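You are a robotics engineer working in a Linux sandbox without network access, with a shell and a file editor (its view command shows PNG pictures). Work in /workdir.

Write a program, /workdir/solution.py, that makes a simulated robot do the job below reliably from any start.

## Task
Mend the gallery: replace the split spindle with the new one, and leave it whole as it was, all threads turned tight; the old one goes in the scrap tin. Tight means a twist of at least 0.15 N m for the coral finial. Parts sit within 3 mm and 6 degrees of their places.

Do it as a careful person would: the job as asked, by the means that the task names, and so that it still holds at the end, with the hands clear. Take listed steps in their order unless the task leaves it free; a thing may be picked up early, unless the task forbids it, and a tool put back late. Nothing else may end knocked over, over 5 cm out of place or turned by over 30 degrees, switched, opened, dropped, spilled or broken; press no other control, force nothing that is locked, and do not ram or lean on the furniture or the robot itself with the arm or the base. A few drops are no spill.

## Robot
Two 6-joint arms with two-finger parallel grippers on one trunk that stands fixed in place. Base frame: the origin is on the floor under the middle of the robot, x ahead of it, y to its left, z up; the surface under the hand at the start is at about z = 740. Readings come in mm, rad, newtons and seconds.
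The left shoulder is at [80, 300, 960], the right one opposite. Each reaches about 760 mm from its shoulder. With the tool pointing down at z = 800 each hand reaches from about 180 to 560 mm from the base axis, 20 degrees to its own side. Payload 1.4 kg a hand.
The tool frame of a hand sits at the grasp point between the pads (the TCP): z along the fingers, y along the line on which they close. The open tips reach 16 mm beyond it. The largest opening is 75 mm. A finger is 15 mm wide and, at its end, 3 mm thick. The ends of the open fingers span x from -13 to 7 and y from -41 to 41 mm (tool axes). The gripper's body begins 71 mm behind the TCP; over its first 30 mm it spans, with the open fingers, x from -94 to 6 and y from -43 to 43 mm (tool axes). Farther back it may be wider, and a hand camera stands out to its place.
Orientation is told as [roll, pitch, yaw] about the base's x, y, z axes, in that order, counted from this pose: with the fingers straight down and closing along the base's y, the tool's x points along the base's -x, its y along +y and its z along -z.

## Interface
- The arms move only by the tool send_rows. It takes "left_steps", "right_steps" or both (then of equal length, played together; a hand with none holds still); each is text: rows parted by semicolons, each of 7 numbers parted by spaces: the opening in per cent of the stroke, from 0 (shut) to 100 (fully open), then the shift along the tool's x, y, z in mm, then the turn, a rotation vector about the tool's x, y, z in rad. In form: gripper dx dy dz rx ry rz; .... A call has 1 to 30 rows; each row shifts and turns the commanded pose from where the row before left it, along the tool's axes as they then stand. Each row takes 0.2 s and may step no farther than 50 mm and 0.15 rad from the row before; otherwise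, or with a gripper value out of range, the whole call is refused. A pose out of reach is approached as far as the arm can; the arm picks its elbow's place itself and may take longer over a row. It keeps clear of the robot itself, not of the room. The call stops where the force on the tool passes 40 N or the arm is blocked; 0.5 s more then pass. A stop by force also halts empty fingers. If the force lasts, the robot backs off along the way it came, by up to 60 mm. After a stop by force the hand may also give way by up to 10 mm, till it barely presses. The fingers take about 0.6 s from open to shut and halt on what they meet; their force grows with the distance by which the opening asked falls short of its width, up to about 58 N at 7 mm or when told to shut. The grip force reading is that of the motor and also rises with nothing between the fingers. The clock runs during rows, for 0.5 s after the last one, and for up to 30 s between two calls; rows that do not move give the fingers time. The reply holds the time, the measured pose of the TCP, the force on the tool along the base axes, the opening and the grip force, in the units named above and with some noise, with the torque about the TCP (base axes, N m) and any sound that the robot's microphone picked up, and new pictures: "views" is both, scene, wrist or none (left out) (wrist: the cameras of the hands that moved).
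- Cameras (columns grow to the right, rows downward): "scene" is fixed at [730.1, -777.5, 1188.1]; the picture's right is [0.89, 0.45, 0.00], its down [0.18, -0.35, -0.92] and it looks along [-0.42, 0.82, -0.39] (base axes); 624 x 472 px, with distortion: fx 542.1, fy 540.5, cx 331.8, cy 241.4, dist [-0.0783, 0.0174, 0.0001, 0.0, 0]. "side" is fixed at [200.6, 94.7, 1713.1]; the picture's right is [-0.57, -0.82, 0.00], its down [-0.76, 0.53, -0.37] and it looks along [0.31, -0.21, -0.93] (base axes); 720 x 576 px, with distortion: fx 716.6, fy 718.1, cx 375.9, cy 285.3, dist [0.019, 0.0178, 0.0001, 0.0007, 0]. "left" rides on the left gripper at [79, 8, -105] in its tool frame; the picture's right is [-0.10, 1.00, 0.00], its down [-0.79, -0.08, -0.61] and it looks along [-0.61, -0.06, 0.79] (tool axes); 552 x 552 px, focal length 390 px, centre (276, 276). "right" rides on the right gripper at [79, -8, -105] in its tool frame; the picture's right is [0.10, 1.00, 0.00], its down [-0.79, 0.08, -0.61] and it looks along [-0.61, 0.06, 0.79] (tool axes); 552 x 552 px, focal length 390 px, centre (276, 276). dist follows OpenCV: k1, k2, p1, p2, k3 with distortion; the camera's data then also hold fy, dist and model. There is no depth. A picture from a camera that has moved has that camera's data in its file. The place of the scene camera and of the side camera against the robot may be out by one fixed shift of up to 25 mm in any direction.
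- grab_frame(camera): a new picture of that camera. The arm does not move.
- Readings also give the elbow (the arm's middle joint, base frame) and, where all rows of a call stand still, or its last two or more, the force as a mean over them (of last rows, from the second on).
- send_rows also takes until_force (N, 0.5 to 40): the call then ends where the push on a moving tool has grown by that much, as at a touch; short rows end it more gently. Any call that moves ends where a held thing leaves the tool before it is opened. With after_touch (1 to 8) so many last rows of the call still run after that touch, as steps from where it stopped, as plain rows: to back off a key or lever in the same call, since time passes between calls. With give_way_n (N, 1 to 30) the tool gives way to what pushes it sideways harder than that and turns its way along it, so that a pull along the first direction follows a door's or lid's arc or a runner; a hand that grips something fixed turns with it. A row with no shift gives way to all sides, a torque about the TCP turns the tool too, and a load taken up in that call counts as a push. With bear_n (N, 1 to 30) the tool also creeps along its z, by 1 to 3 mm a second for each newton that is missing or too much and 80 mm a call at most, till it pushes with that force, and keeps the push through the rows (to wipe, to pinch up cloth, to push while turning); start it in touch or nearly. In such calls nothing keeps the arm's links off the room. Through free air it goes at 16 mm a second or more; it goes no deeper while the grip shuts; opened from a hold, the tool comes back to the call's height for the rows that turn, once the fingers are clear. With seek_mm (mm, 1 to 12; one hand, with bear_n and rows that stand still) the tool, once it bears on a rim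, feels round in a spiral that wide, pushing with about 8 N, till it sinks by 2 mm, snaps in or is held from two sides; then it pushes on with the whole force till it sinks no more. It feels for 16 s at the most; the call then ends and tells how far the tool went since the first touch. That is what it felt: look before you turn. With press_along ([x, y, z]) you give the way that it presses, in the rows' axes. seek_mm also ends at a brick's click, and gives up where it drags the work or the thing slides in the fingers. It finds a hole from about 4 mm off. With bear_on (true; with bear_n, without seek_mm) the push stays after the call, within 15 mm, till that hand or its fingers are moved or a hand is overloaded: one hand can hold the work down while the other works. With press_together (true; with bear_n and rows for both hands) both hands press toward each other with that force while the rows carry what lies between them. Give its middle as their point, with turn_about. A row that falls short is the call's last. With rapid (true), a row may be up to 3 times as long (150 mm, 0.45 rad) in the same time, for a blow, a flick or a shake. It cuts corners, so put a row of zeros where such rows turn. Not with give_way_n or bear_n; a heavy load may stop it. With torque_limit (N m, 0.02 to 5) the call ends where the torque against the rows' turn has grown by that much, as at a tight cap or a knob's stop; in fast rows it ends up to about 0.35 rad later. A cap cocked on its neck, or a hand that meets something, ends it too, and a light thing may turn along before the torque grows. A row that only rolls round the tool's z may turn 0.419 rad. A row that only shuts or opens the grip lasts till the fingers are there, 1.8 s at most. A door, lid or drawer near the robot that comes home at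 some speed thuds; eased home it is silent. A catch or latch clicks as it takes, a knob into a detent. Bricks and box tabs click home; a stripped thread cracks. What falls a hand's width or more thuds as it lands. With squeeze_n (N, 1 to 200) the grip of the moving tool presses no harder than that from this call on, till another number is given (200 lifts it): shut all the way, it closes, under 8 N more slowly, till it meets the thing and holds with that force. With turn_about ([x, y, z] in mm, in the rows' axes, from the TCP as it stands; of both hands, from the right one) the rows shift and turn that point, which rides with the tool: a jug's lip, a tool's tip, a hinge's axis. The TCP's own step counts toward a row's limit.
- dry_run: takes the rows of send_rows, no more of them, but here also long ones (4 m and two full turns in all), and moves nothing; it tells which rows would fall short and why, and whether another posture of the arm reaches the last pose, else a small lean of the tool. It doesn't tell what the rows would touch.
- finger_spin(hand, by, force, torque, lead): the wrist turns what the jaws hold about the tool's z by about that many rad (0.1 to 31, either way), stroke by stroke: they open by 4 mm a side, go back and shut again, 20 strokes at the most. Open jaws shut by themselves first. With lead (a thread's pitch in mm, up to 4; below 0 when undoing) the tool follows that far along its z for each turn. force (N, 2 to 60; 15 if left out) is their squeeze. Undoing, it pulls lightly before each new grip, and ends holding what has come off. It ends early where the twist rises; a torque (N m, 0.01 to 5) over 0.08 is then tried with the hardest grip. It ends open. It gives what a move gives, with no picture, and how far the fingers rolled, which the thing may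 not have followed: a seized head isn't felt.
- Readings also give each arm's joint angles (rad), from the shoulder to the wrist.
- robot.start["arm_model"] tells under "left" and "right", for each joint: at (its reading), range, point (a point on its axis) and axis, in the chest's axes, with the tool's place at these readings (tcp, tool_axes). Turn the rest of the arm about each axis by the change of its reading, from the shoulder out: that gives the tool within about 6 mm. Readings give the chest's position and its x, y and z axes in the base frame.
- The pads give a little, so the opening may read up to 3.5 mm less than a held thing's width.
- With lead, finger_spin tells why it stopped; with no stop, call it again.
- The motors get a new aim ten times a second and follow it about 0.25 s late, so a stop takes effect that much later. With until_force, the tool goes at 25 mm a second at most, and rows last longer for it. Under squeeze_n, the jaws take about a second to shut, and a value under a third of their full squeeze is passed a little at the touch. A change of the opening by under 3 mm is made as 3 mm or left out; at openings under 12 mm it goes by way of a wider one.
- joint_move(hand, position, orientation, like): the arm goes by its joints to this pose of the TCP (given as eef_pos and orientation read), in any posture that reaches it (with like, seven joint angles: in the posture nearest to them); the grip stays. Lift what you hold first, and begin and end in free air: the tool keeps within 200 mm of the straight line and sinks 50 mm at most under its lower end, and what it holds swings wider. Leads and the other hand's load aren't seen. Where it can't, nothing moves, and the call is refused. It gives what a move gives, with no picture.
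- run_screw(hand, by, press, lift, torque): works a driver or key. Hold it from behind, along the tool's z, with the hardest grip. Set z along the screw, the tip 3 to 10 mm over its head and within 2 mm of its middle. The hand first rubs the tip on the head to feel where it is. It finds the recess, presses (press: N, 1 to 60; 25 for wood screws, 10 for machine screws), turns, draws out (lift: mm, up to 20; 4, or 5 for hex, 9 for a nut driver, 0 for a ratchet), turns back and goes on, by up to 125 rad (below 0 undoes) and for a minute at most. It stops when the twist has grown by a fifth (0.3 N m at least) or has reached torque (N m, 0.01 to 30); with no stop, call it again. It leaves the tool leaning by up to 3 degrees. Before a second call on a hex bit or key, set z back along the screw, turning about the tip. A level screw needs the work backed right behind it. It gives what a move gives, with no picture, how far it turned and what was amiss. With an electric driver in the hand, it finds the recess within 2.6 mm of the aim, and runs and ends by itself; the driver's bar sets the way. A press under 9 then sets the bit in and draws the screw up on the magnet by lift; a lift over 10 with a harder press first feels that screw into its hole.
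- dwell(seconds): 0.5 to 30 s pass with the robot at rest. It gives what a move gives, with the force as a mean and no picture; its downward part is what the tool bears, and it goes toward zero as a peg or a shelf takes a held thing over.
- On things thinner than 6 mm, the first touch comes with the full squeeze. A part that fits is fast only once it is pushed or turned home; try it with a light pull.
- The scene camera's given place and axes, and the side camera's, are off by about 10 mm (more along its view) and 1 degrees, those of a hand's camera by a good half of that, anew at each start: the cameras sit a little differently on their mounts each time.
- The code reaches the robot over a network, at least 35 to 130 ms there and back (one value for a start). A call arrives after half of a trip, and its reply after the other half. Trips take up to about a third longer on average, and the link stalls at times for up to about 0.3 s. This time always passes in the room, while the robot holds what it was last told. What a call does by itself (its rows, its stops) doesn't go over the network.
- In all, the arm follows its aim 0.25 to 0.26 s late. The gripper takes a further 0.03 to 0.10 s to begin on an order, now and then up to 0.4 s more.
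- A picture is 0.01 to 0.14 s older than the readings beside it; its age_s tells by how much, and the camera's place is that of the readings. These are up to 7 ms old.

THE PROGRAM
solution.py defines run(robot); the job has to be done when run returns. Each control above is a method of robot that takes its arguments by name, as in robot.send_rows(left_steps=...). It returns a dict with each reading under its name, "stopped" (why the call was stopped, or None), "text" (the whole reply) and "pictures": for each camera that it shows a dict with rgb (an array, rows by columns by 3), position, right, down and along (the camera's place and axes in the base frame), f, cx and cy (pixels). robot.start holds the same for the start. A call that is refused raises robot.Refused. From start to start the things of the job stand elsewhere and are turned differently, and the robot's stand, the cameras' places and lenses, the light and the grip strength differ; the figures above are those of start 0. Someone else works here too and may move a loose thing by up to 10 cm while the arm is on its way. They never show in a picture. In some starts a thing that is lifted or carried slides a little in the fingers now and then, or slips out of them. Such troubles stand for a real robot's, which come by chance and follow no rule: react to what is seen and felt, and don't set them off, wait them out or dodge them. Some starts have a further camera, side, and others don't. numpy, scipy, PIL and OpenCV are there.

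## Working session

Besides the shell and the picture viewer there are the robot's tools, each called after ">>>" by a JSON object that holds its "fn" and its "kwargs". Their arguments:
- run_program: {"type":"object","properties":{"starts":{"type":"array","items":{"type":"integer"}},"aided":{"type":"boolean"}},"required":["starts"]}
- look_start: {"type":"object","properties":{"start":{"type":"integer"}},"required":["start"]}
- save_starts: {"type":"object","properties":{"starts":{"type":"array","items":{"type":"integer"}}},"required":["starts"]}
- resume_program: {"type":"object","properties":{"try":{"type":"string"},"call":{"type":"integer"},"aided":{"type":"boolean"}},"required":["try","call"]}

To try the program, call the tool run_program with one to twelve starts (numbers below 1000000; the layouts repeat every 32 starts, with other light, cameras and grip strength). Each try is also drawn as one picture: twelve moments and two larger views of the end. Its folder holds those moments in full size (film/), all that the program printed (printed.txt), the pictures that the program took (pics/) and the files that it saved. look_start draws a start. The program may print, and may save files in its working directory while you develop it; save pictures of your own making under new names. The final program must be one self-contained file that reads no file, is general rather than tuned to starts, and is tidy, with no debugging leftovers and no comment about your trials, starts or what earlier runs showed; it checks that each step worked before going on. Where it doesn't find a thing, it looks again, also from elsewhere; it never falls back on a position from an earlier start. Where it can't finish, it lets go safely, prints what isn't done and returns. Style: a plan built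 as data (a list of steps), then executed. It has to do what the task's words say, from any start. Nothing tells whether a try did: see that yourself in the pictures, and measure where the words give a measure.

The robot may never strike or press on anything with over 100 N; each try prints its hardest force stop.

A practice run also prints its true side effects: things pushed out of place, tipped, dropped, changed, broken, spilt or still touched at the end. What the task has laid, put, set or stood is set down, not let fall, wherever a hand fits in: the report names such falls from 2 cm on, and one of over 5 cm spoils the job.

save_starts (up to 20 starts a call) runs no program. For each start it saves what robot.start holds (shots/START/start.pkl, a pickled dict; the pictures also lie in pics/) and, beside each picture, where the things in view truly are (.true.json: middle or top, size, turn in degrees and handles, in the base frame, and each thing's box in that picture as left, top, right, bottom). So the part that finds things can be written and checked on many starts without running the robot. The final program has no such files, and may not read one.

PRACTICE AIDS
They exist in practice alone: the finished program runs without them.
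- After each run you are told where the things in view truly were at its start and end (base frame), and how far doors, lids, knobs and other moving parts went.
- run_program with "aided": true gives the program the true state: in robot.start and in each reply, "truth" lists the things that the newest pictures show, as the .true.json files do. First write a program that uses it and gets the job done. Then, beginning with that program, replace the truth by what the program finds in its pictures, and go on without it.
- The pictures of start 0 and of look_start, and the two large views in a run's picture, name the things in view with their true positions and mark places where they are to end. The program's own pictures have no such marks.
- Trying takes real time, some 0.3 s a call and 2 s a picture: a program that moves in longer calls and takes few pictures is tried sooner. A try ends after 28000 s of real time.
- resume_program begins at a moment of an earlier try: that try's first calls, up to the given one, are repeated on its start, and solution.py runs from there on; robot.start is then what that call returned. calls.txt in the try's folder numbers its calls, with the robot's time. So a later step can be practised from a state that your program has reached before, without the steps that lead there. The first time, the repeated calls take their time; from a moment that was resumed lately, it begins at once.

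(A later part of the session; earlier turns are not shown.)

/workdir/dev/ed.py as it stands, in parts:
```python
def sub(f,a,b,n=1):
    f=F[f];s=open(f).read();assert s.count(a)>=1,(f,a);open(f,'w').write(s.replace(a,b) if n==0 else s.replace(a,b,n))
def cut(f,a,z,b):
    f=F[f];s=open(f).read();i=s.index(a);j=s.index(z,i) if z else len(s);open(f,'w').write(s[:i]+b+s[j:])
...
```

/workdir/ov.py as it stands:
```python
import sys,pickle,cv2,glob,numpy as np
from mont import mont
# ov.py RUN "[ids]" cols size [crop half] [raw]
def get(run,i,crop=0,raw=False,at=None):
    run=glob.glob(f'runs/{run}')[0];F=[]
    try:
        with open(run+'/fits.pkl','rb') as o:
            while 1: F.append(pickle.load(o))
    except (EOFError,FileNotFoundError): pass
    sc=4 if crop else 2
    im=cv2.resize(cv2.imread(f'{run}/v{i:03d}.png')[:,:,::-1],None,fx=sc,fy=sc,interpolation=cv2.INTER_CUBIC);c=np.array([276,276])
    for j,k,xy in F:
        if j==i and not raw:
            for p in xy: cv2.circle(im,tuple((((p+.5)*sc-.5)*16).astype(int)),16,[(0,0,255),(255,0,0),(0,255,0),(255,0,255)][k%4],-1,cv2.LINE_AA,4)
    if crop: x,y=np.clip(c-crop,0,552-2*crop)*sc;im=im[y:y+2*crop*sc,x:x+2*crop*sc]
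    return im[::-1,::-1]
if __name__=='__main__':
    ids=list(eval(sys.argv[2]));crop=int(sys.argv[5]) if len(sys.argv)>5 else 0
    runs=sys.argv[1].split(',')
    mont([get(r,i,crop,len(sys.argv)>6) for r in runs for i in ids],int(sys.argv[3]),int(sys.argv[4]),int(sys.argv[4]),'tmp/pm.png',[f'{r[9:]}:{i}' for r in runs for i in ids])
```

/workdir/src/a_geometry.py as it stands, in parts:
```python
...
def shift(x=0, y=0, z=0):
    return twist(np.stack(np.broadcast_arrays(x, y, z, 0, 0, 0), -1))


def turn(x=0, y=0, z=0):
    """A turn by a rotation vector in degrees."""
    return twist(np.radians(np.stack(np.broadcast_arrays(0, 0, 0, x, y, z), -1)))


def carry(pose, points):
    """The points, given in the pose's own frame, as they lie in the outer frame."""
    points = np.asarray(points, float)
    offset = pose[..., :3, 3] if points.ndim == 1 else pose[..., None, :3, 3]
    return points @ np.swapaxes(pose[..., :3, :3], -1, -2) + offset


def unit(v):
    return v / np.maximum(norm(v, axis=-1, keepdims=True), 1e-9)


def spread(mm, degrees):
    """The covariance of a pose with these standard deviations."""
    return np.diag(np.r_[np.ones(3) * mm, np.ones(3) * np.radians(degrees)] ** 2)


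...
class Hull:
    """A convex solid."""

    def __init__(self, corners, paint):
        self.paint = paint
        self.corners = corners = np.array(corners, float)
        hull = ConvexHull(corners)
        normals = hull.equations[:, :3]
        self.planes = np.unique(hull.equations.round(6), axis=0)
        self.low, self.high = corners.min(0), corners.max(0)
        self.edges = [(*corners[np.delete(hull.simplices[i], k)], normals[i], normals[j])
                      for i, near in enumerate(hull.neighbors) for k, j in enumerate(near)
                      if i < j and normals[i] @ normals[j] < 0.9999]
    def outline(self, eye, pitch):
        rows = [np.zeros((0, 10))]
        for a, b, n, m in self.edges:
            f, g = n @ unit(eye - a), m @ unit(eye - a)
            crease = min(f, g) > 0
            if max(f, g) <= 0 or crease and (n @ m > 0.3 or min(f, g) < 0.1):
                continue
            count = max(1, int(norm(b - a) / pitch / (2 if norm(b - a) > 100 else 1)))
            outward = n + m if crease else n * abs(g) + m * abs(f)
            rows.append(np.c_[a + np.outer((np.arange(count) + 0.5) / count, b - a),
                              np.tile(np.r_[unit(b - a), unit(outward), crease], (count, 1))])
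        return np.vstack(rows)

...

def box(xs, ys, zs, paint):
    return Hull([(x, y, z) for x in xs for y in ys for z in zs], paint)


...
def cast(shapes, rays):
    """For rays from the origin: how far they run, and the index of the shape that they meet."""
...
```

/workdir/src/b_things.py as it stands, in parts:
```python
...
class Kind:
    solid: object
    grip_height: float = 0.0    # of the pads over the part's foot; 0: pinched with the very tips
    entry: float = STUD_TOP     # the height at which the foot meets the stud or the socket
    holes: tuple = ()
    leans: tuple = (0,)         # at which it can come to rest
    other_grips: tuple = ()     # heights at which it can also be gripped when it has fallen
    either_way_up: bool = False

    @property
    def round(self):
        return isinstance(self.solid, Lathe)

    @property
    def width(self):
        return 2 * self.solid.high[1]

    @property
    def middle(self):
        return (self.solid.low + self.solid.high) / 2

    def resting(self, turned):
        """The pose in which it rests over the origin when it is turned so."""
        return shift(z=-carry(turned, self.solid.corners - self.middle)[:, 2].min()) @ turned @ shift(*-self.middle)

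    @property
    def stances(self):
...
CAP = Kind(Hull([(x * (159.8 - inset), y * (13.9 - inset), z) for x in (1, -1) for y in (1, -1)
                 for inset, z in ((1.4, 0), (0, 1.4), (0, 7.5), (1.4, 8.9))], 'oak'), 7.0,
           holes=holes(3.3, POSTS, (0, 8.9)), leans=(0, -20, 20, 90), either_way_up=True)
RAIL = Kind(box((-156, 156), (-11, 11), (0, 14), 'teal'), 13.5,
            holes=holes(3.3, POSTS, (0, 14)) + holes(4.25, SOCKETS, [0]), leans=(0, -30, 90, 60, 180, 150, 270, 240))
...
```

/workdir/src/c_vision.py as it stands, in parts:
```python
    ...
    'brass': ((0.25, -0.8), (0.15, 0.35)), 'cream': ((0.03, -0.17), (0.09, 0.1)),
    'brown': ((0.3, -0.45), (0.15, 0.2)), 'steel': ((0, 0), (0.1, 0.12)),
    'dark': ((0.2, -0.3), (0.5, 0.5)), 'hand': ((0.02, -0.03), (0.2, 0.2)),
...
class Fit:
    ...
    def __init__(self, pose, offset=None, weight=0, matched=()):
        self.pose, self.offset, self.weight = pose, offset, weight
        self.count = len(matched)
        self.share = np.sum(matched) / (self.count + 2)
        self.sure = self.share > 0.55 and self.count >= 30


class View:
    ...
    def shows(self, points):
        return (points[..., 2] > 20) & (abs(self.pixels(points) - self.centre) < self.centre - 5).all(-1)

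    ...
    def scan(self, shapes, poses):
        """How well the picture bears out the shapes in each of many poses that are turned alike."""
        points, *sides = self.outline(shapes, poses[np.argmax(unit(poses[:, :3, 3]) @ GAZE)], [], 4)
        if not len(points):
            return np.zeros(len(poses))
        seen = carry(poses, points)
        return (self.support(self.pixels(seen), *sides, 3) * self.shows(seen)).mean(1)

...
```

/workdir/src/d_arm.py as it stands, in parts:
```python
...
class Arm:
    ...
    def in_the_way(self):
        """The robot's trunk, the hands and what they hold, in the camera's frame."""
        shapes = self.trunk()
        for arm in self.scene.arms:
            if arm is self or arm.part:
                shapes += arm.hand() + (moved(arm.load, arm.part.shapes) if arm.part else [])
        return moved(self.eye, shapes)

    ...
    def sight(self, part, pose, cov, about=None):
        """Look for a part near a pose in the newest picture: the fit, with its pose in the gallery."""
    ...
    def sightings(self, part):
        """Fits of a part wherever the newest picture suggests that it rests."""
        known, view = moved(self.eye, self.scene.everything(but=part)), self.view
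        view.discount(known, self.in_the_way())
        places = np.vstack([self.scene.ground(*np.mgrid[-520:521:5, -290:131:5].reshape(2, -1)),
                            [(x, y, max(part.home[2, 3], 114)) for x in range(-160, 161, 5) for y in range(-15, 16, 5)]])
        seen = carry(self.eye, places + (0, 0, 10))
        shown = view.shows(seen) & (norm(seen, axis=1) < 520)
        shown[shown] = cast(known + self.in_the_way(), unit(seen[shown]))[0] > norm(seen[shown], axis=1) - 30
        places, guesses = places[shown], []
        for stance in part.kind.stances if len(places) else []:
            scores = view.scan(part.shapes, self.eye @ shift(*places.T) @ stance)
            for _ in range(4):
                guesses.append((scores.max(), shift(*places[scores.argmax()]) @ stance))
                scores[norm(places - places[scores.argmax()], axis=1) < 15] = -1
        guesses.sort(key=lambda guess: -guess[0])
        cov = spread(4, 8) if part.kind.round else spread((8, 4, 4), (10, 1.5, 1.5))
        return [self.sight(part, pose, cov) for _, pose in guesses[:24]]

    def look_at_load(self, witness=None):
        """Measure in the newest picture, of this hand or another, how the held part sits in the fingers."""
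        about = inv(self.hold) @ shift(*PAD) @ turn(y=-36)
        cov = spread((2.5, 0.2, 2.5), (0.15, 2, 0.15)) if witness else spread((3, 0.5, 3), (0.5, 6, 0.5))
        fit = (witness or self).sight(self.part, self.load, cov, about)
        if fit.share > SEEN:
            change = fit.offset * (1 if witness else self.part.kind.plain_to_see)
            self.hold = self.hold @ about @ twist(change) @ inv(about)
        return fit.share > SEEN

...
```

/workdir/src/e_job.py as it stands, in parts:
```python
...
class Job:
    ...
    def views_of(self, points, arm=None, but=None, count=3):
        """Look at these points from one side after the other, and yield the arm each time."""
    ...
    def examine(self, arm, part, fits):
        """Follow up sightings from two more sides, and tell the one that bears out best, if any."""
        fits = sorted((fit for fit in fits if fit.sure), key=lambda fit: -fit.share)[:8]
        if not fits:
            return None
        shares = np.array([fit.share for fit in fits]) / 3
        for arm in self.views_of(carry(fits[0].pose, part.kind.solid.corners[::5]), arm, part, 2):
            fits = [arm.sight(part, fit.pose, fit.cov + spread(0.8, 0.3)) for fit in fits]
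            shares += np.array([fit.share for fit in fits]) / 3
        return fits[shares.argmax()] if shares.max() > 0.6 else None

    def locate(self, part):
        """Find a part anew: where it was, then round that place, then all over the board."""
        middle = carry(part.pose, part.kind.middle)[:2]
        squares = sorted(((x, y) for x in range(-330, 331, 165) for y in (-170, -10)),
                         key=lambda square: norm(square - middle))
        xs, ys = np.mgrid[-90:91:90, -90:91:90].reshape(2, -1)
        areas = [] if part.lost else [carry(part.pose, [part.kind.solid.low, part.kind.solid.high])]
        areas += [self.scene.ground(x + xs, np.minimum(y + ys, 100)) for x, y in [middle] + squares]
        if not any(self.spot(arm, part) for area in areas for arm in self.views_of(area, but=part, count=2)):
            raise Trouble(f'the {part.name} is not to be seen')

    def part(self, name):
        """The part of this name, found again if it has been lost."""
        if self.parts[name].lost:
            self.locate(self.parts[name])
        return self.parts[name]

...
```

```bash
cd /workdir; cat dev/wrap.py dev/full.py dev/snaps.py dev/t22.py; cat dev/ed.py
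```

```text
"""dev harness: logs, overlays, checkpoints"""
import sys,os,pickle,time,glob,types,traceback
import numpy as np,cv2
np.set_printoptions(precision=2,suppress=True,linewidth=220)
def load():
    m=types.ModuleType('mend');sys.modules['mend']=m
    for f in sorted(glob.glob('/workdir/src/*.py')): exec(compile(open(f).read(),f,'exec'),m.__dict__)
    return m
m=load()
LOG=None;S=types.SimpleNamespace(calls=0,pic=0,t=0,truth=None,real=time.time())
def log(*a):
    if LOG: print(f'[{S.calls} {S.t:.0f}s {time.time()-S.real:.0f}r]',*a,file=LOG,flush=True)
m.log=log
def six(M): return m.untwist(M)*[1,1,1,57.3,57.3,57.3]
LAST={}
def changes(tr):
    if not hasattr(S,'G'):
        import json,re
        n=int(re.search(r'start(\d+)',os.getcwd()).group(1))%32
        c=[t for f in glob.glob(f'/workdir/shots/{n}/pics/*.true.json') for t in json.load(open(f))['things'] if t['name']=='oak capping strip'][0]
        S.G=m.inv(m.shift(*c['centre'][:2],752)@m.turn(z=c['yaw']));S.yaw=c['yaw']
    for t in tr:
        if 'centre' not in t or 'tilt' not in t or not any(k in t['name'] for k in('spindle','rail','strip','collar','finial','dresser','tin','board')): continue
        v=np.r_[m.carry(S.G,t['centre']),t['tilt'],t.get('yaw',0)*('finial' in t['name'])/3];L=LAST.setdefault(t['name'],[])
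        if 'finial' in t['name'] or 'collar' in t['name'] or t['name']=='spindle': L=LAST.setdefault((t['name'],round(v[0]/45),round(v[1]/45)),[])
        if not any(abs(v-w).max()<1.1 for w in L[-1:]):
            L.append(v)
            if S.t>30: log('  TRUE',t['name'],v[:3].round(0),'tilt',t['tilt'],'yaw',t.get('yaw',0)-S.yaw)
class Robot:
    def __init__(s,r): s.r=r;s.start=r.start;s.Refused=r.Refused
    def __getattr__(s,n):
        if n.startswith('__'): raise AttributeError(n)
        def f(**k):
            r=getattr(s.r,n)(**k);S.calls+=1;S.t=r.get('time',S.t)
            if 'truth' in r and r.get('pictures'): S.truth=r['truth'];changes(r['truth'])
            ex=[l for l in r['text'].split('\n') if not l.startswith(('head pan','left_','right_','time','chest','taken','left joints','right joints'))and l.strip()]
            if r['stopped'] or ex: log('   !!',n,r['stopped'],ex)
            return r
        return f
def patch():
    V=m.View;init,fit=V.__init__,V.fit
    def i(s,p):
        init(s,p);S.pic+=1;s.id=S.pic;s.k=0;cv2.imwrite(f'v{s.id:03d}.png',s.rgb[:,:,::-1])
    def f(s,shapes,frame,cov,others,pitch=3,breadth=1.):
        r=fit(s,shapes,frame,cov,others,pitch,breadth)
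        P=s.outline(shapes,r.pose,others,pitch)[0]
        with open('fits.pkl','ab') as o: pickle.dump((s.id,s.k,s.pixels(m.carry(r.pose,P)).astype(np.float32)),o)
        s.k+=1
        log(f'  fit v{s.id}',shapes[0][0].paint,len(shapes),f'share {r.share:.2f} n {r.count}','off',None if r.offset is None else r.offset*[1,1,1,57.3,57.3,57.3])
        return r
    V.__init__,V.fit=i,f
    send=m.Arm.go
    def sd(s,**k):
        j=s.rows;r=send(s,**k);who='<'.join(x.name for x in traceback.extract_stack()[-2:-4:-1])
        A=s.pose_at(s.aim)
        log(s.side[0],who,len(j),'pad',m.carry(s.pose,m.PAD),'err',(s.pose-A)[:3,3],'F',s.read('contact_force'),s.read('ft_torque'),'op',s.read('opening'),s.read('gripper_force'),k or '')
        return r
    m.Arm.go=sd
def checkpoint(job,i):
    keep=[(a.robot,getattr(a,'view',None),a.reply) for a in job.arms]
    for a in job.arms: a.robot=None;a.view=None;a.reply={k:v for k,v in a.reply.items() if k!='pictures'}
    pickle.dump((i,job),open(f'ck{S.calls}.pkl','wb'))
    for a,k in zip(job.arms,keep): a.robot,a.view,a.reply=k
def begin(robot,resume=None):
    global LOG
    LOG=open('log.txt','w');patch();robot=Robot(robot)
    if resume:
        i,job=pickle.load(open(resume,'rb'));S.calls=int(resume.split('ck')[-1][:-4])
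        for a in job.arms: a.robot=robot;a.rows=[]
    else: i,job=0,m.Job(robot)
    return i,job
def steps(job,i=0,stop=None):
    for k in range(i,len(m.PLAN) if stop is None else stop):
        a,*d=m.PLAN[k];checkpoint(job,k);log('=====',k,a,d,f'real {time.time()-S.real:.0f}');
        if not m.attempt(job.arms[0].robot,job,a,*d):
            log('GIVE UP');print('GAVE UP at',k)
            for st in m.WAY_OUT: m.attempt(job.arms[0].robot,job,*st)
            break
    checkpoint(job,stop)
    log('===== end',f'real {time.time()-S.real:.0f} cpu {time.process_time():.0f}')
def truth(*names):
    for t in S.truth or []:
        if any(n in t['name'] for n in names): log('  TRUE',t['name'],t.get('centre'),t.get('yaw'),t.get('tilt'),t.get('foot_top_z'))
def guard(main):
    def run(robot):
        try: main(robot)
        except Exception as e: log(traceback.format_exc());print('EXC',repr(e))
    return run
def snapshot(job,file,**extra):
    keep=[(a.robot,getattr(a,'view',None),a.reply) for a in job.arms]
    for a in job.arms: a.view_id=getattr(getattr(a,'view',None),'id',None);a.robot=None;a.view=None;a.reply={k:v for k,v in a.reply.items() if k!='pictures'}
    pickle.dump((job,extra),open(file,'wb'))
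    for a,k in zip(job.arms,keep): a.robot,a.view,a.reply=k
def arm_drop(job,frac):
    """open the fingers at this share of the next loaded travel"""
    S.drop=frac
    if getattr(S,'droppatch',0): return
    S.droppatch=1;go=m.Arm.go
    def g(s,**k):
        if S.drop is not None and s.part and any(x.name=='travel' for x in traceback.extract_stack()):
            n=int(S.drop*len(s.rows));S.drop=None;op=s.opening;N=len(s.rows)
            s.rows=s.rows[:n]+[(j,s.span+7) for j,o in s.rows[n:n+2]]
            log('  DROP',s.part.name,'row',n,'of',N,'at',(s.pose_at(s.rows[-1][0])@s.hold)[:3,3])
            go(s,**k);s.start_afresh(s.chain.inverse(s.told,s.joints)[0]);s.pause(2).grip(op);go(s)
            raise m.Trouble('induced drop')
        return go(s,**k)
    m.Arm.go=g
TNAME={'finial':'coral finial','collar':'brass collar','cap':'oak capping strip','rail':'gallery rail','split spindle':'split spindle','new spindle':'spindle'}
def true_of(job,part):
    """the truth entry that no other part accounts for"""
    tn=[v for k,v in TNAME.items() if k in part.name][0]
    others=[m.carry(p.pose,p.kind.middle) for p in job.parts.values() if p is not part and p.kind is part.kind]
    c=[t for t in S.truth or [] if t['name']==tn and all(m.norm(m.carry(S.G,t['centre'])-o)>9 for o in others)]
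    return c and dict(centre=m.carry(S.G,c[0]['centre']),tilt=c[0].get('tilt'),yaw=c[0].get('yaw',0)-S.yaw,z=np.array(c[0]['foot_top_z'])-752,raw=c[0])
import sys
sys.path.insert(0,'/workdir/dev')
from wrap import *
@guard
def run(robot):
    i,job=begin(robot)
    steps(job,i)
from mock import *
import re
KIND=lambda n:next(k for s,k in (('finial',m.FINIAL),('collar',m.COLLAR),('cap',m.CAP),('rail',m.RAIL),('split',m.SPLIT_SPINDLE),('spindle',m.SPINDLE),('tin',m.TIN)) if s in n)
def load_snap(f,view=True):
    job,x=pickle.load(open(f,'rb'))
    for n,p in job.parts.items():
        q=m.Part(n,KIND(n),p.home);q.pose,q.held,q.lost,q.berths=p.pose,p.held,p.lost,p.berths;job.parts[n]=q
    arm=[a for a in job.arms if a.side==x['side']][0]
    if view: arm.view=m.View(dict(rgb=cv2.imread(f.replace('snap','v').replace('.pkl','.png'))[:,:,::-1].copy(),f=FOC(f,arm.side),cx=276,cy=276,right=(1,0,0),down=(0,1,0),along=(0,0,1),position=(0,0,0)))
    return job,arm,job.parts[x['name']],x
def FOC(f,side):
    import json
    j=json.load(open(sorted(glob.glob(os.path.dirname(f)+f'/pics/*_{side}.json'))[-1]));return j['f']
def cases(run='023'):
    for d in sorted(glob.glob(f'/workdir/runs/{run}_*')):
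        for l in open(d+'/log.txt'):
            if 'LANDED' in l:
                n=int(l.split()[-1]);yield d[-3:]+':%d'%n,l.split('LANDED ')[1].split(' (')[0],[f for f in (f'{d}/snap{k:03d}.pkl' for k in range(n-2,n+1)) if os.path.exists(f)]
from snaps import *
want,half=sys.argv[1].split(','),int(sys.argv[2]);R={}
for i,(tag,name,fs) in enumerate(c for c in cases() if any(w in c[1] or w==c[0] for w in want)):
    if half<2 and i%2!=half: continue
    L=[load_snap(f) for f in fs];T=L[-1][3]['T'];t0=time.process_time();o=''
    for k in (0,1):
        job,arm,part,x=load_snap(fs[k]);fits=arm.sightings(part)
        job.views_of=lambda *a:[l[1] for j,l in enumerate(L) if j!=k]
        for l in L: l[0].parts[name]=part
        b=max(fits,key=lambda f:f.share*f.sure);e=m.norm(m.carry(b.pose,part.kind.middle)-T['centre'])
        o+=f' v{k}: {b.share:.2f} e{e:.0f}'
        f=job.examine(arm,part,fits)
        if f: break
    if f:
        e=m.carry(f.pose,part.kind.middle)-T['centre'];l=m.lean(f.pose);dl=min(abs(l-T['tilt']),abs(180-l-T['tilt']) if part.kind.either_way_up else 999)
        o+=f' => {f.share:.2f} e{e.round(0)} lean {l:.0f}/{T["tilt"]}';ok=m.norm(e)<5 and dl<10;R[tag]=f.pose
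    print('ok ' if f and ok else 'BAD',tag,name,o,f'{time.process_time()-t0:.0f}s',flush=True)
pickle.dump(R,open(f'/workdir/tmp/poses_{want[0][:3]}{half}.pkl','wb'))
def sub(f,a,b,n=1):
    f=F[f];s=open(f).read();assert s.count(a)>=1,(f,a);open(f,'w').write(s.replace(a,b) if n==0 else s.replace(a,b,n))
def cut(f,a,z,b):
    f=F[f];s=open(f).read();i=s.index(a);j=s.index(z,i) if z else len(s);open(f,'w').write(s[:i]+b+s[j:])
import glob
F={f.split('/')[-1][0]:f for f in glob.glob('/workdir/src/*.py')}
```

```bash
cd /workdir; cat dev/t15.py; cat dev/drops.py; cat lg.py; ls runs | tail -30
```

```text
from mock import *
def look(s,view=None,breadth=1):
    if getattr(s,'view',None) is None: s.view=m.View(s.robot.start['pictures'][s.side])
    S.pic+=1;return True
m.Arm.look=look;m.Arm.picture=lambda s:None;m.Arm.look_at_load=lambda s,w=None:True;m.Arm.still_holds=lambda s:True;m.Arm.take_bearings=lambda s,v,b:look(s)
def sight(s,part,pose,cov,breadth=1):
    f=m.Fit(pose,None,None,[1]*99)
    if part.name=='new spindle' and pose[0,3]>200 and m.norm(pose[:2,3]-(265,-20))>9: f.share=0
    return f
m.Arm.sight=sight
m.Turning.comes_up=lambda s:s.height>5.6
tk=m.Arm.take_up;pd=m.Arm.put_down
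def ht(a):
    P=a.pose;y=P[:3,1];h=np.degrees(np.arctan2(-y[0],y[1]));return f"{h:.0f}/{np.degrees(np.arcsin(-P[2,0])):.0f}/{a.joints_for(P)[1]:.1f}"
def t(s,p,q,g): out.append(f'{p.name.replace(" ","")[:6]}:{s.side[0]} {ht(s)}');tk(s,p,q,g)
def d(s,q): out.append('>'+ht(s)+'@%.0f,%.0f |'%tuple(q[:2,3]));pd(s,q)
m.Arm.take_up=t;m.Arm.put_down=d
def fs(s):
    next(s.views_of([(x,0,68) for x in m.SOCKETS]));s.scene.add('split spindle',m.SPLIT_SPINDLE,s.parts.pop('spindle at -45').home)
m.Job.find_split_spindle=fs
m.log=lambda *a: a[0]=='  turning' and out.append('T%s %.0f %.0f..%.0f'%(a[1][0],*a[2:]))
for s in eval(sys.argv[1]):
    out=[];S.pic=0;x,y,h=LAY[s];m.Job.guess_gallery=lambda self,e,v:m.shift(x,y,752)@m.turn(z=h)
    r=Fake(pickle.load(open(f'/workdir/shots/{s}/start.pkl','rb')));t0=time.time();j=m.Job(r)
    try:
        for a,*dd in m.PLAN: getattr(j,a)(*dd)
    except m.Trouble as e: print('  TROUBLE',a,dd,e,[x.name for x in traceback.extract_tb(e.__traceback__)])
    print(s,LAY[s],f"sim {r.r['time']:.0f} pics {S.pic} cpu {time.time()-t0:.0f}",*out[:int(sys.argv[2])])
import sys,re
sys.path.insert(0,'/workdir/dev')
from wrap import *
def after(job,robot,part):
    job.recover();T=None
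    xs, ys = np.mgrid[-90:91:90, -90:91:90].reshape(2, -1);x,y=part.pose[:2,3]
    for k in range(2):
        area=job.scene.ground(x+xs,np.minimum(y+ys,100),part)
        if k and not T:
            for c in robot.start['pictures']:
                if c in('side','scene') and not T: robot.grab_frame(camera=c);T=true_of(job,part)
        if k and T and part.kind.round: area=np.clip([T['centre']],(-400,-220,0),(400,90,150))
        try:
            for arm in job.views_of(area,but=part,count=1+k):
                T=true_of(job,part) or T
                snapshot(job,f'snap{S.pic:03d}.pkl',side=arm.side,name=part.name,T=T,shown=bool(true_of(job,part)),k=k)
        except m.Trouble as e: log('TROUBLE',e)
    log('LANDED',part.name,T and (T['centre'].round(0),T['tilt'],T['yaw'],T['z']),S.pic)
    if T: part.pose=m.shift(*T['centre'])@m.turn(z=T['yaw'])@m.shift(*-part.kind.middle)
    return T
@guard
def run(robot):
    i,job=begin(robot);robot=job.arms[0].robot
    rng=np.random.default_rng(1000+int(re.search(r'start(\d+)',os.getcwd()).group(1)))
    steps(job,0,3)
    def sd(self,arm,place=None):
        part=arm.part;goal=self.scene.free_berths(part)
        if rng.random()<.5: self.bring(arm,goal);goal=part.home
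        elif not part.over_home(arm.load): self.bring(arm,part.home)
        arm_drop(job,rng.uniform(.15,.8));self.bring(arm,goal)
    m.Job.set_down=sd;m.Job.move_into_the_open=lambda *a:None
    for a,*d in m.PLAN[3:12]:
      for rep in range(3):
        log('=====',a,d[:1],rep)
        S.drop=None
        if a in('scrap','put_on'): arm_drop(job,rng.uniform(.2,.8))
        try:
            if rep: job.set_down(job.fetch(part,part.home))
            else: getattr(job,a)(*d)
            break
        except m.Trouble as e:
            log('TROUBLE',e)
            if 'induced' not in str(e) and 'left the tool' not in str(e):
                if job.busy_arm: return
                job.recover();break
            part=job.parts[d[0]];T=after(job,robot,part)
            if T and not part.kind.round and T['centre'][2]>95 and (T['tilt']>3 or rep==2): return
            if not T or T['tilt']>3 or a in('scrap','put_on') or T['centre'][2]<-20: break
            part.lost=False
    log('===== end')
import sys,re,glob
# lg.py RUN from to [v]: compact log
d=glob.glob(f'/workdir/runs/*{sys.argv[1]}')[-1] if not sys.argv[1][:3].isdigit() or '_' not in sys.argv[1] else '/workdir/runs/'+sys.argv[1].replace('_','_start')
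a=int(sys.argv[2]) if len(sys.argv)>2 else 0;b=int(sys.argv[3]) if len(sys.argv)>3 else 9999
v=len(sys.argv)>4
c=0
for l in open(d+'/log.txt'):
    m=re.match(r'\[(\d+) (\d+)s \d+r\](.*)',l)
    if m: c=int(m.group(1));l=f'{c} {m.group(3).strip()}'+(f' t{m.group(2)}' if '=====' in l else '')
    if not a<=c<=b: continue
    if ' fit v' in l and not v:
        if float(re.search(r'share ([\d.]+)',l).group(1))>0.7: continue
    if 'TRUE spindle' in l and not v: continue
    l=re.sub(r'-?\d+\.\d+',lambda x:x.group(0) if abs(float(x.group(0)))<1 and len(x.group(0))<6 else f'{float(x.group(0)):.1f}',l)
    l=re.sub(r' +',' ',l).replace('[ ','[').replace(' ]',']').replace("{'rapid': True}",'R').rstrip()
    print(l[:220])
021_start260
021_start262
021_start263
021_start264
021_start265
021_start269
021_start275
021_start279
022_start256
022_start257
022_start258
022_start259
022_start260
022_start262
022_start263
022_start264
022_start265
022_start269
022_start275
022_start279
023_start256
023_start257
023_start258
023_start259
023_start260
023_start262
023_start263
023_start264
023_start269
023_start279
```

```bash
cd /workdir; for f in runs/0{0,1}*/log.txt runs/02[01]*/log.txt runs/023*/log.txt; do awk -v f=$f '/=====/{s=$0} /left the tool/ && /!!/{print f, substr(s,1,75), "|", $1, $2}' $f; done 2>/dev/null | cut -c1-170; cat dev/mock.py
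```

```text
runs/010_start96/log.txt [221 502s 1011r] ===== 12 put_on ['rail'] real 1011 | [231 522s
runs/010_start99/log.txt [48 128s 243r] ===== 4 take_off ['right collar', (85, -75, 40)] real 243 | [58 148s
runs/017_start193/log.txt [414 726s 1489r] ===== 13 put_on ['cap'] real 1489 | [432 758s
runs/017_start194/log.txt [411 676s 1392r] ===== 12 put_on ['rail'] real 1392 | [500 804s
runs/017_start199/log.txt [621 1096s 2370r] ===== 17 screw_on ['right finial'] real 2370 | [645 1129s
runs/021_start259/log.txt [61 165s 388r] ===== 4 take_off ['right collar', [(-135, -75, 40), (-85, -7 | [69 182s
runs/021_start265/log.txt [202 490s 1230r] ===== 11 put_on ['new spindle'] real 1230 | [217 519s
runs/021_start269/log.txt [374 825s 1796r] ===== 16 put_on ['right collar'] real 1796 | [385 850s
runs/023_start258/log.txt [223 526s 799r] ===== take_off ['cap'] 0 | [232 546s
runs/023_start259/log.txt [68 191s 264r] ===== take_off ['right collar'] 0 | [76 212s
import sys;sys.path.insert(0,'/workdir/dev')
from wrap import *
LAY={0:(508,-160,-90),23:(508,-210,-90),2:(458,-160,-90),19:(458,-210,-90),8:(458,-110,-90),13:(458,-60,-90),3:(408,-10,-90),6:(408,-60,-90),7:(408,-110,-90),1:(402,175,-45),4:(437,140,-45)}
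def mk(s):
    j=m.Job(types.SimpleNamespace(start=pickle.load(open(f'/workdir/shots/{s}/start.pkl','rb'))))
    x,y,h=LAY[s]
    for a in j.arms: a.base=m.inv(m.shift(x,y,752)@m.turn(z=h))
    return j
import wrap
class Fake:
    """ideal kinematic robot, no physics"""
    Refused=ValueError
    def __init__(s,st):
        s.start=st;s.r={k:v for k,v in st.items() if k!='pictures'};s.ch={h:m.Chain(st,h) for h in('left','right')}
        s.P={h:m.twist(np.r_[st[h+'_eef_pos'],m.Rotation.from_euler('xyz',st[h+'_orientation']).as_rotvec()])@m.DOWN for h in s.ch}
    def send_rows(s,rapid=False,**k):
        s.r=dict(s.r);s.r['text']=''
        for h in s.ch:
            if h+'_steps' in k:
                R=np.array([r.split() for r in k[h+'_steps'].split(';')],float);f=3 if rapid else 1
                assert len(R)<=30 and m.norm(R[:,1:4],axis=1).max()<=50*f and m.norm(R[:,4:],axis=1).max()<=.15*f and 0<=R[:,0].min() and R[:,0].max()<=100,R
                Ps=[]
                for r in R: s.P[h]=s.P[h]@m.twist(r[1:]);Ps.append(s.P[h])
                miss=s.ch[h].inverse(np.array(Ps))[1].max()
                if miss>1: print('   REACH',round(miss),[x.name for x in traceback.extract_stack()[-7:-3]])
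                s.r['time']+=.6+.2*len(R);s.r[h+'_eef_pos']=s.P[h][:3,3];s.r[h+'_orientation']=m.Rotation.from_matrix((s.P[h]@m.DOWN)[:3,:3]).as_euler('xyz');s.r[h+'_opening']=R[-1,0]*.75+5*(R[-1,0]<30);s.r[h+'_gripper_force']=20
        for h in s.ch: s.r[h+'_ft_torque']=[0,0,.3]
        return s.r
    def dwell(s,seconds): return s.r
    def grab_frame(s,camera): return dict(pictures=s.start['pictures'],text='',stopped=None)
```

```bash
cd /workdir/dev; cat > /tmp/e1.py <<'EOF'
from ed import *
cut('b','''    @property
    def stances(self):''','''    @property
    def plain_to_see''','''    @property
    def stances(self):
        """The ways to rest on a level surface: for each lean, a list of poses."""
        if not self.round:
            return [[self.resting(turn(z=heading) @ turn(x=roll)) for heading in range(-36, 37, 3)]
                    for roll in self.leans]
        return [[self.resting(turn(z=heading) @ turn(y=pitch)) for heading in range(0, 360, 12 if pitch % 180 else 360)]
                for pitch in self.leans]

''')
cut('d','''        seen = carry(self.eye, places + (0, 0, 10))''','''    def look_at_load''','''        seen = carry(self.eye, places + (0, 0, 10))
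        shown = view.shows(seen) & (norm(seen, axis=1) < 520)
        shown[shown] = cast(known + self.in_the_way(), unit(seen[shown]))[0] > norm(seen[shown], axis=1) - 30
        if part.kind.long:
            shown = abs(places[:, 0]) < 125
        places, fits = places[shown], []
        cov = spread((8, 4, 4), (10, 1.5, 1.5)) if part.kind.long else spread(4, 8)
        for stances in part.kind.stances if len(places) else []:
            scores = np.array([view.scan(part.shapes, self.eye @ shift(*places.T) @ stance) for stance in stances])
            for _ in range(24 // len(part.kind.leans)):
                stance, place = np.unravel_index(scores.argmax(), scores.shape)
                fits.append(self.sight(part, shift(*places[place]) @ stances[stance], cov))
                scores[:, (abs(places - places[place]) < (30 if part.kind.long else 12, 12, 12)).all(1)] = -1
        return fits

''')
sub('b','''    @property
    def width(self):''','''    @property
    def long(self):
        return self.solid.high[0] > 100

    @property
    def width(self):''')
sub('a','''(2 if norm(b - a) > 100 else 1)''','''(self.thinning if norm(b - a) > 100 else 1)''')
sub('a','''    """A convex solid."""

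    def __init__(self, corners, paint):
        self.paint = paint''','''    """A convex solid. Its long edges are sampled more thinly, since they tell less."""

    def __init__(self, corners, paint, thinning=2):
        self.paint, self.thinning = paint, thinning''')
sub('a','''def box(xs, ys, zs, paint):
    return Hull([(x, y, z) for x in xs for y in ys for z in zs], paint)''','''def box(xs, ys, zs, paint, thinning=2):
    return Hull([(x, y, z) for x in xs for y in ys for z in zs], paint, thinning)''')
sub('b',"(1.4, 8.9))], 'oak'), 7.0,","(1.4, 8.9))], 'oak', 5), 7.0,")
sub('b',"(0, 14), 'teal'), 13.5","(0, 14), 'teal', 5), 13.5")
sub('b',"'brown': ((0.3, -0.45), (0.15, 0.2))","'brown': ((0.28, -0.38), (0.1, 0.15))")
sub('c','''        self.sure = self.share > 0.55 and self.count >= 30
''','''        self.sure = self.share > 0.55 and self.count >= 30
        self.evidence = self.count * (self.share - 0.5)
''')
cut('e','''        fits = sorted((fit for fit in fits if fit.sure)''','''    def locate''','''        fits = sorted((fit for fit in fits if fit.sure), key=lambda fit: -fit.evidence)[:8]
        if not fits:
            return None
        evidence, shares = np.array([fit.evidence for fit in fits]) / 2, 0
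        for arm in self.views_of(carry(fits[0].pose, part.kind.solid.corners[::5]), arm, part, 2):
            fits = [arm.sight(part, fit.pose, fit.cov + spread(0.8, 0.3)) for fit in fits]
            evidence += [fit.evidence for fit in fits]
            shares += np.array([(fit.share * fit.count, fit.count + 1) for fit in fits])
        matched, count = shares[evidence.argmax()]
        log('  examine', evidence, matched, count)
        return fits[evidence.argmax()] if matched > 0.62 * count else None

''')
EOF
PYTHONPATH=. python3 /tmp/e1.py; export OMP_NUM_THREADS=1; (python3 t22.py finial,collar,cap,rail,spindle 0 > /tmp/f0.txt 2>&1 & python3 t22.py finial,collar,cap,rail,spindle 1 > /tmp/f1.txt 2>&1; wait) ; cat /tmp/f0.txt /tmp/f1.txt | grep -c ^ok;  cat /tmp/f0.txt /tmp/f1.txt | grep -v ^ok
```

```text
102
BAD 256:125 cap  v0: 0.93 e17 => 0.76 e[ 1.  1. -5.] lean 18/161 12s
BAD 259:64 left finial  v0: 0.60 e1018 v1: 0.69 e786 8s
BAD 259:95 cap  v0: 0.90 e4 => 0.86 e[-2. -2.  4.] lean 18/180 8s
BAD 260:31 right finial  v0: 0.67 e14 v1: 0.70 e209 => 0.60 e[ 4.  4. -3.] lean 9/75 10s
BAD 262:30 right collar  v0: 0.83 e142 => 0.61 e[ -9.  55. 129.] lean 96/0 2s
BAD 262:83 cap  v0: 0.95 e15 => 0.72 e[-5. -2. -3.] lean 1/0 7s
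BAD 262:98 rail  v0: 0.98 e4 => 0.89 e[-16.   7. -15.] lean 82/90 17s
BAD 264:98 split spindle  v0: 0.60 e277 v1: 0.83 e101 12s
BAD 269:24 right finial  v0: 0.38 e293 v1: 0.91 e1 8s
BAD 256:132 rail  v0: 0.95 e2 => 0.87 e[-0. -2.  0.] lean 1/180 26s
BAD 256:148 new spindle  v0: 0.95 e176 => 0.91 e[ 134. -117.   28.] lean 112/134 7s
BAD 257:52 right collar  v0: 0.80 e151 v1: 0.65 e129 7s
BAD 257:119 split spindle  v0: 0.60 e161 v1: 0.64 e121 11s
BAD 258:95 rail  v0: 0.98 e2 => 0.95 e[1. 0. 0.] lean 57/123 25s
BAD 260:77 cap  v0: 0.98 e58 => 0.87 e[45. -4. -4.] lean 6/22 8s
BAD 263:52 right collar  v0: 0.68 e118 v1: 0.59 e258 6sTraceback (most recent call last):
  File "/tmp/e1.py", line 50, in <module>
    sub('b',"'brown': ((0.3, -0.45), (0.15, 0.2))","'brown': ((0.28, -0.38), (0.1, 0.15))")
    ~~~^^^^^^^^^^^^^^^^^^^^^^^^^^^^^^^^^^^^^^^^^^^^^^^^^^^^^^^^^^^^^^^^^^^^^^^^^^^^^^^^^^^^
  File "/workdir/dev/ed.py", line 2, in sub
    f=F[f];s=open(f).read();assert s.count(a)>=1,(f,a);open(f,'w').write(s.replace(a,b) if n==0 else s.replace(a,b,n))
                                   ^^^^^^^^^^^^^
AssertionError: ('/workdir/src/b_things.py', "'brown': ((0.3, -0.45), (0.15, 0.2))")
```

```bash
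cd /workdir/dev; (echo "from ed import *"; sed -n '50,$p' /tmp/e1.py | sed "1s/sub('b'/sub('c'/") > /tmp/e2.py; PYTHONPATH=. python3 /tmp/e2.py || exit; export OMP_NUM_THREADS=1; (python3 t22.py finial,collar,cap,rail,spindle 0 > /tmp/f0.txt 2>&1 & python3 t22.py finial,collar,cap,rail,spindle 1 > /tmp/f1.txt 2>&1; wait) ; cat /tmp/f0.txt /tmp/f1.txt | grep -c ^ok;  cat /tmp/f0.txt /tmp/f1.txt | grep -v ^ok
```

```text
107
BAD 259:64 left finial  v0: 0.60 e1018 v1: 0.69 e786 8s
BAD 259:95 cap  v0: 0.90 e4 => 0.86 e[-2. -2.  4.] lean 18/180 7s
BAD 260:31 right finial  v0: 0.67 e14 v1: 0.70 e209 => 0.60 e[ 4.  4. -3.] lean 9/75 13s
BAD 262:83 cap  v0: 0.95 e15 => 0.83 e[ 2. -2.  2.] lean 20/0 8s
BAD 264:98 split spindle  v0: 0.68 e270 v1: 0.71 e110 17s
BAD 279:124 split spindle  v0: 0.69 e234 v1: 0.84 e12 13s
BAD 256:148 new spindle  v0: 0.95 e176 => 0.91 e[ 134. -117.   28.] lean 112/134 5s
BAD 257:52 right collar  v0: 0.80 e151 v1: 0.65 e129 4s
BAD 257:119 split spindle  v0: 0.63 e96 v1: 0.56 e154 9s
BAD 263:52 right collar  v0: 0.68 e118 v1: 0.59 e258 => 0.00 e[136. 218. -38.] lean 96/0 6s
BAD 269:119 split spindle  v0: 0.76 e46 v1: 0.32 e140 15s
```

```bash
cd /workdir; cat ovm.py; grep -h LANDED runs/023_start{259,260,262,264,279,256,257,263,269}/log.txt | grep -E " (95|31|83|98|124|148|52|119)$" | cut -c1-150; python3 ovm.py 023 "259:94 260:30 262:82 264:97 279:123 256:147 257:51 257:118 263:51 269:118 264:98 257:119" 4 380 "" raw
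```

```text
import sys
from ov import *
# ovm.py RUN "259:95 264:84" cols size [crop] [raw]
L=[x.split(':') for x in sys.argv[2].split()];crop=int(sys.argv[5]) if len(sys.argv)>5 else 0
mont([get(f'{sys.argv[1]}_start{s}',int(i),crop,len(sys.argv)>6) for s,i in L],int(sys.argv[3]),int(sys.argv[4]),int(sys.argv[4]),'tmp/pm.png',[f'{s}:{i}' for s,i in L])
[276 657s 1001r] LANDED cap (array([ -0., -38.,  44.]), 180, 2.0, array([40., 49.])) 95
[91 246s 356r] LANDED right finial (array([ 216., -144.,   12.]), 75, 77.0, array([-7., 31.])) 31
[249 585s 881r] LANDED cap (array([-21., -72.,  44.]), 0, 0.0, array([40., 49.])) 83
[296 668s 988r] LANDED rail (array([ -18., -115.,   11.]), 90, 0.0, array([ 0., 22.])) 98
[85 220s 324r] LANDED right collar (array([ 199., -143.,    3.]), 0, -17.0, array([0., 7.])) 31
[286 657s 1079r] LANDED split spindle (array([-188., -102.,    8.]), 90, 191.0, array([-3., 18.])) 98
[363 793s 1227r] LANDED split spindle (array([-62.,  96.,   7.]), 90, 3.0, array([-2., 17.])) 124
[429 940s 1422r] LANDED new spindle (array([-90.,  47.,  30.]), 134, -6.0, array([-4., 63.])) 148
[149 316s 441r] LANDED right collar (array([170., -33.,  11.]), 90, 124.0, array([-5., 28.])) 52
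[243 533s 824r] LANDED left collar (array([-23., -41.,  43.]), 0, -19.0, array([40., 47.])) 83
[351 734s 1090r] LANDED split spindle (array([-202.,  -18.,    8.]), 90, -128.0, array([-3., 18.])) 119
[90 236s 318r] LANDED right finial (array([203., -93.,  17.]), 0, -45.0, array([ 0., 34.])) 31
[155 372s 518r] LANDED right collar (array([122., -81.,  43.]), 0, -32.0, array([40., 47.])) 52
[284 657s 979r] LANDED left finial (array([-81., -84.,  52.]), 74, -82.0, array([33., 71.])) 95
[350 794s 1212r] LANDED split spindle (array([-129.,  -13.,   55.]), 105, -59.0, array([35., 75.])) 119Traceback (most recent call last):
  File "/workdir/ovm.py", line 4, in <module>
    L=[x.split(':') for x in sys.argv[2].split()];crop=int(sys.argv[5]) if len(sys.argv)>5 else 0
                                                       ~~~^^^^^^^^^^^^^
ValueError: invalid literal for int() with base 10: ''
```

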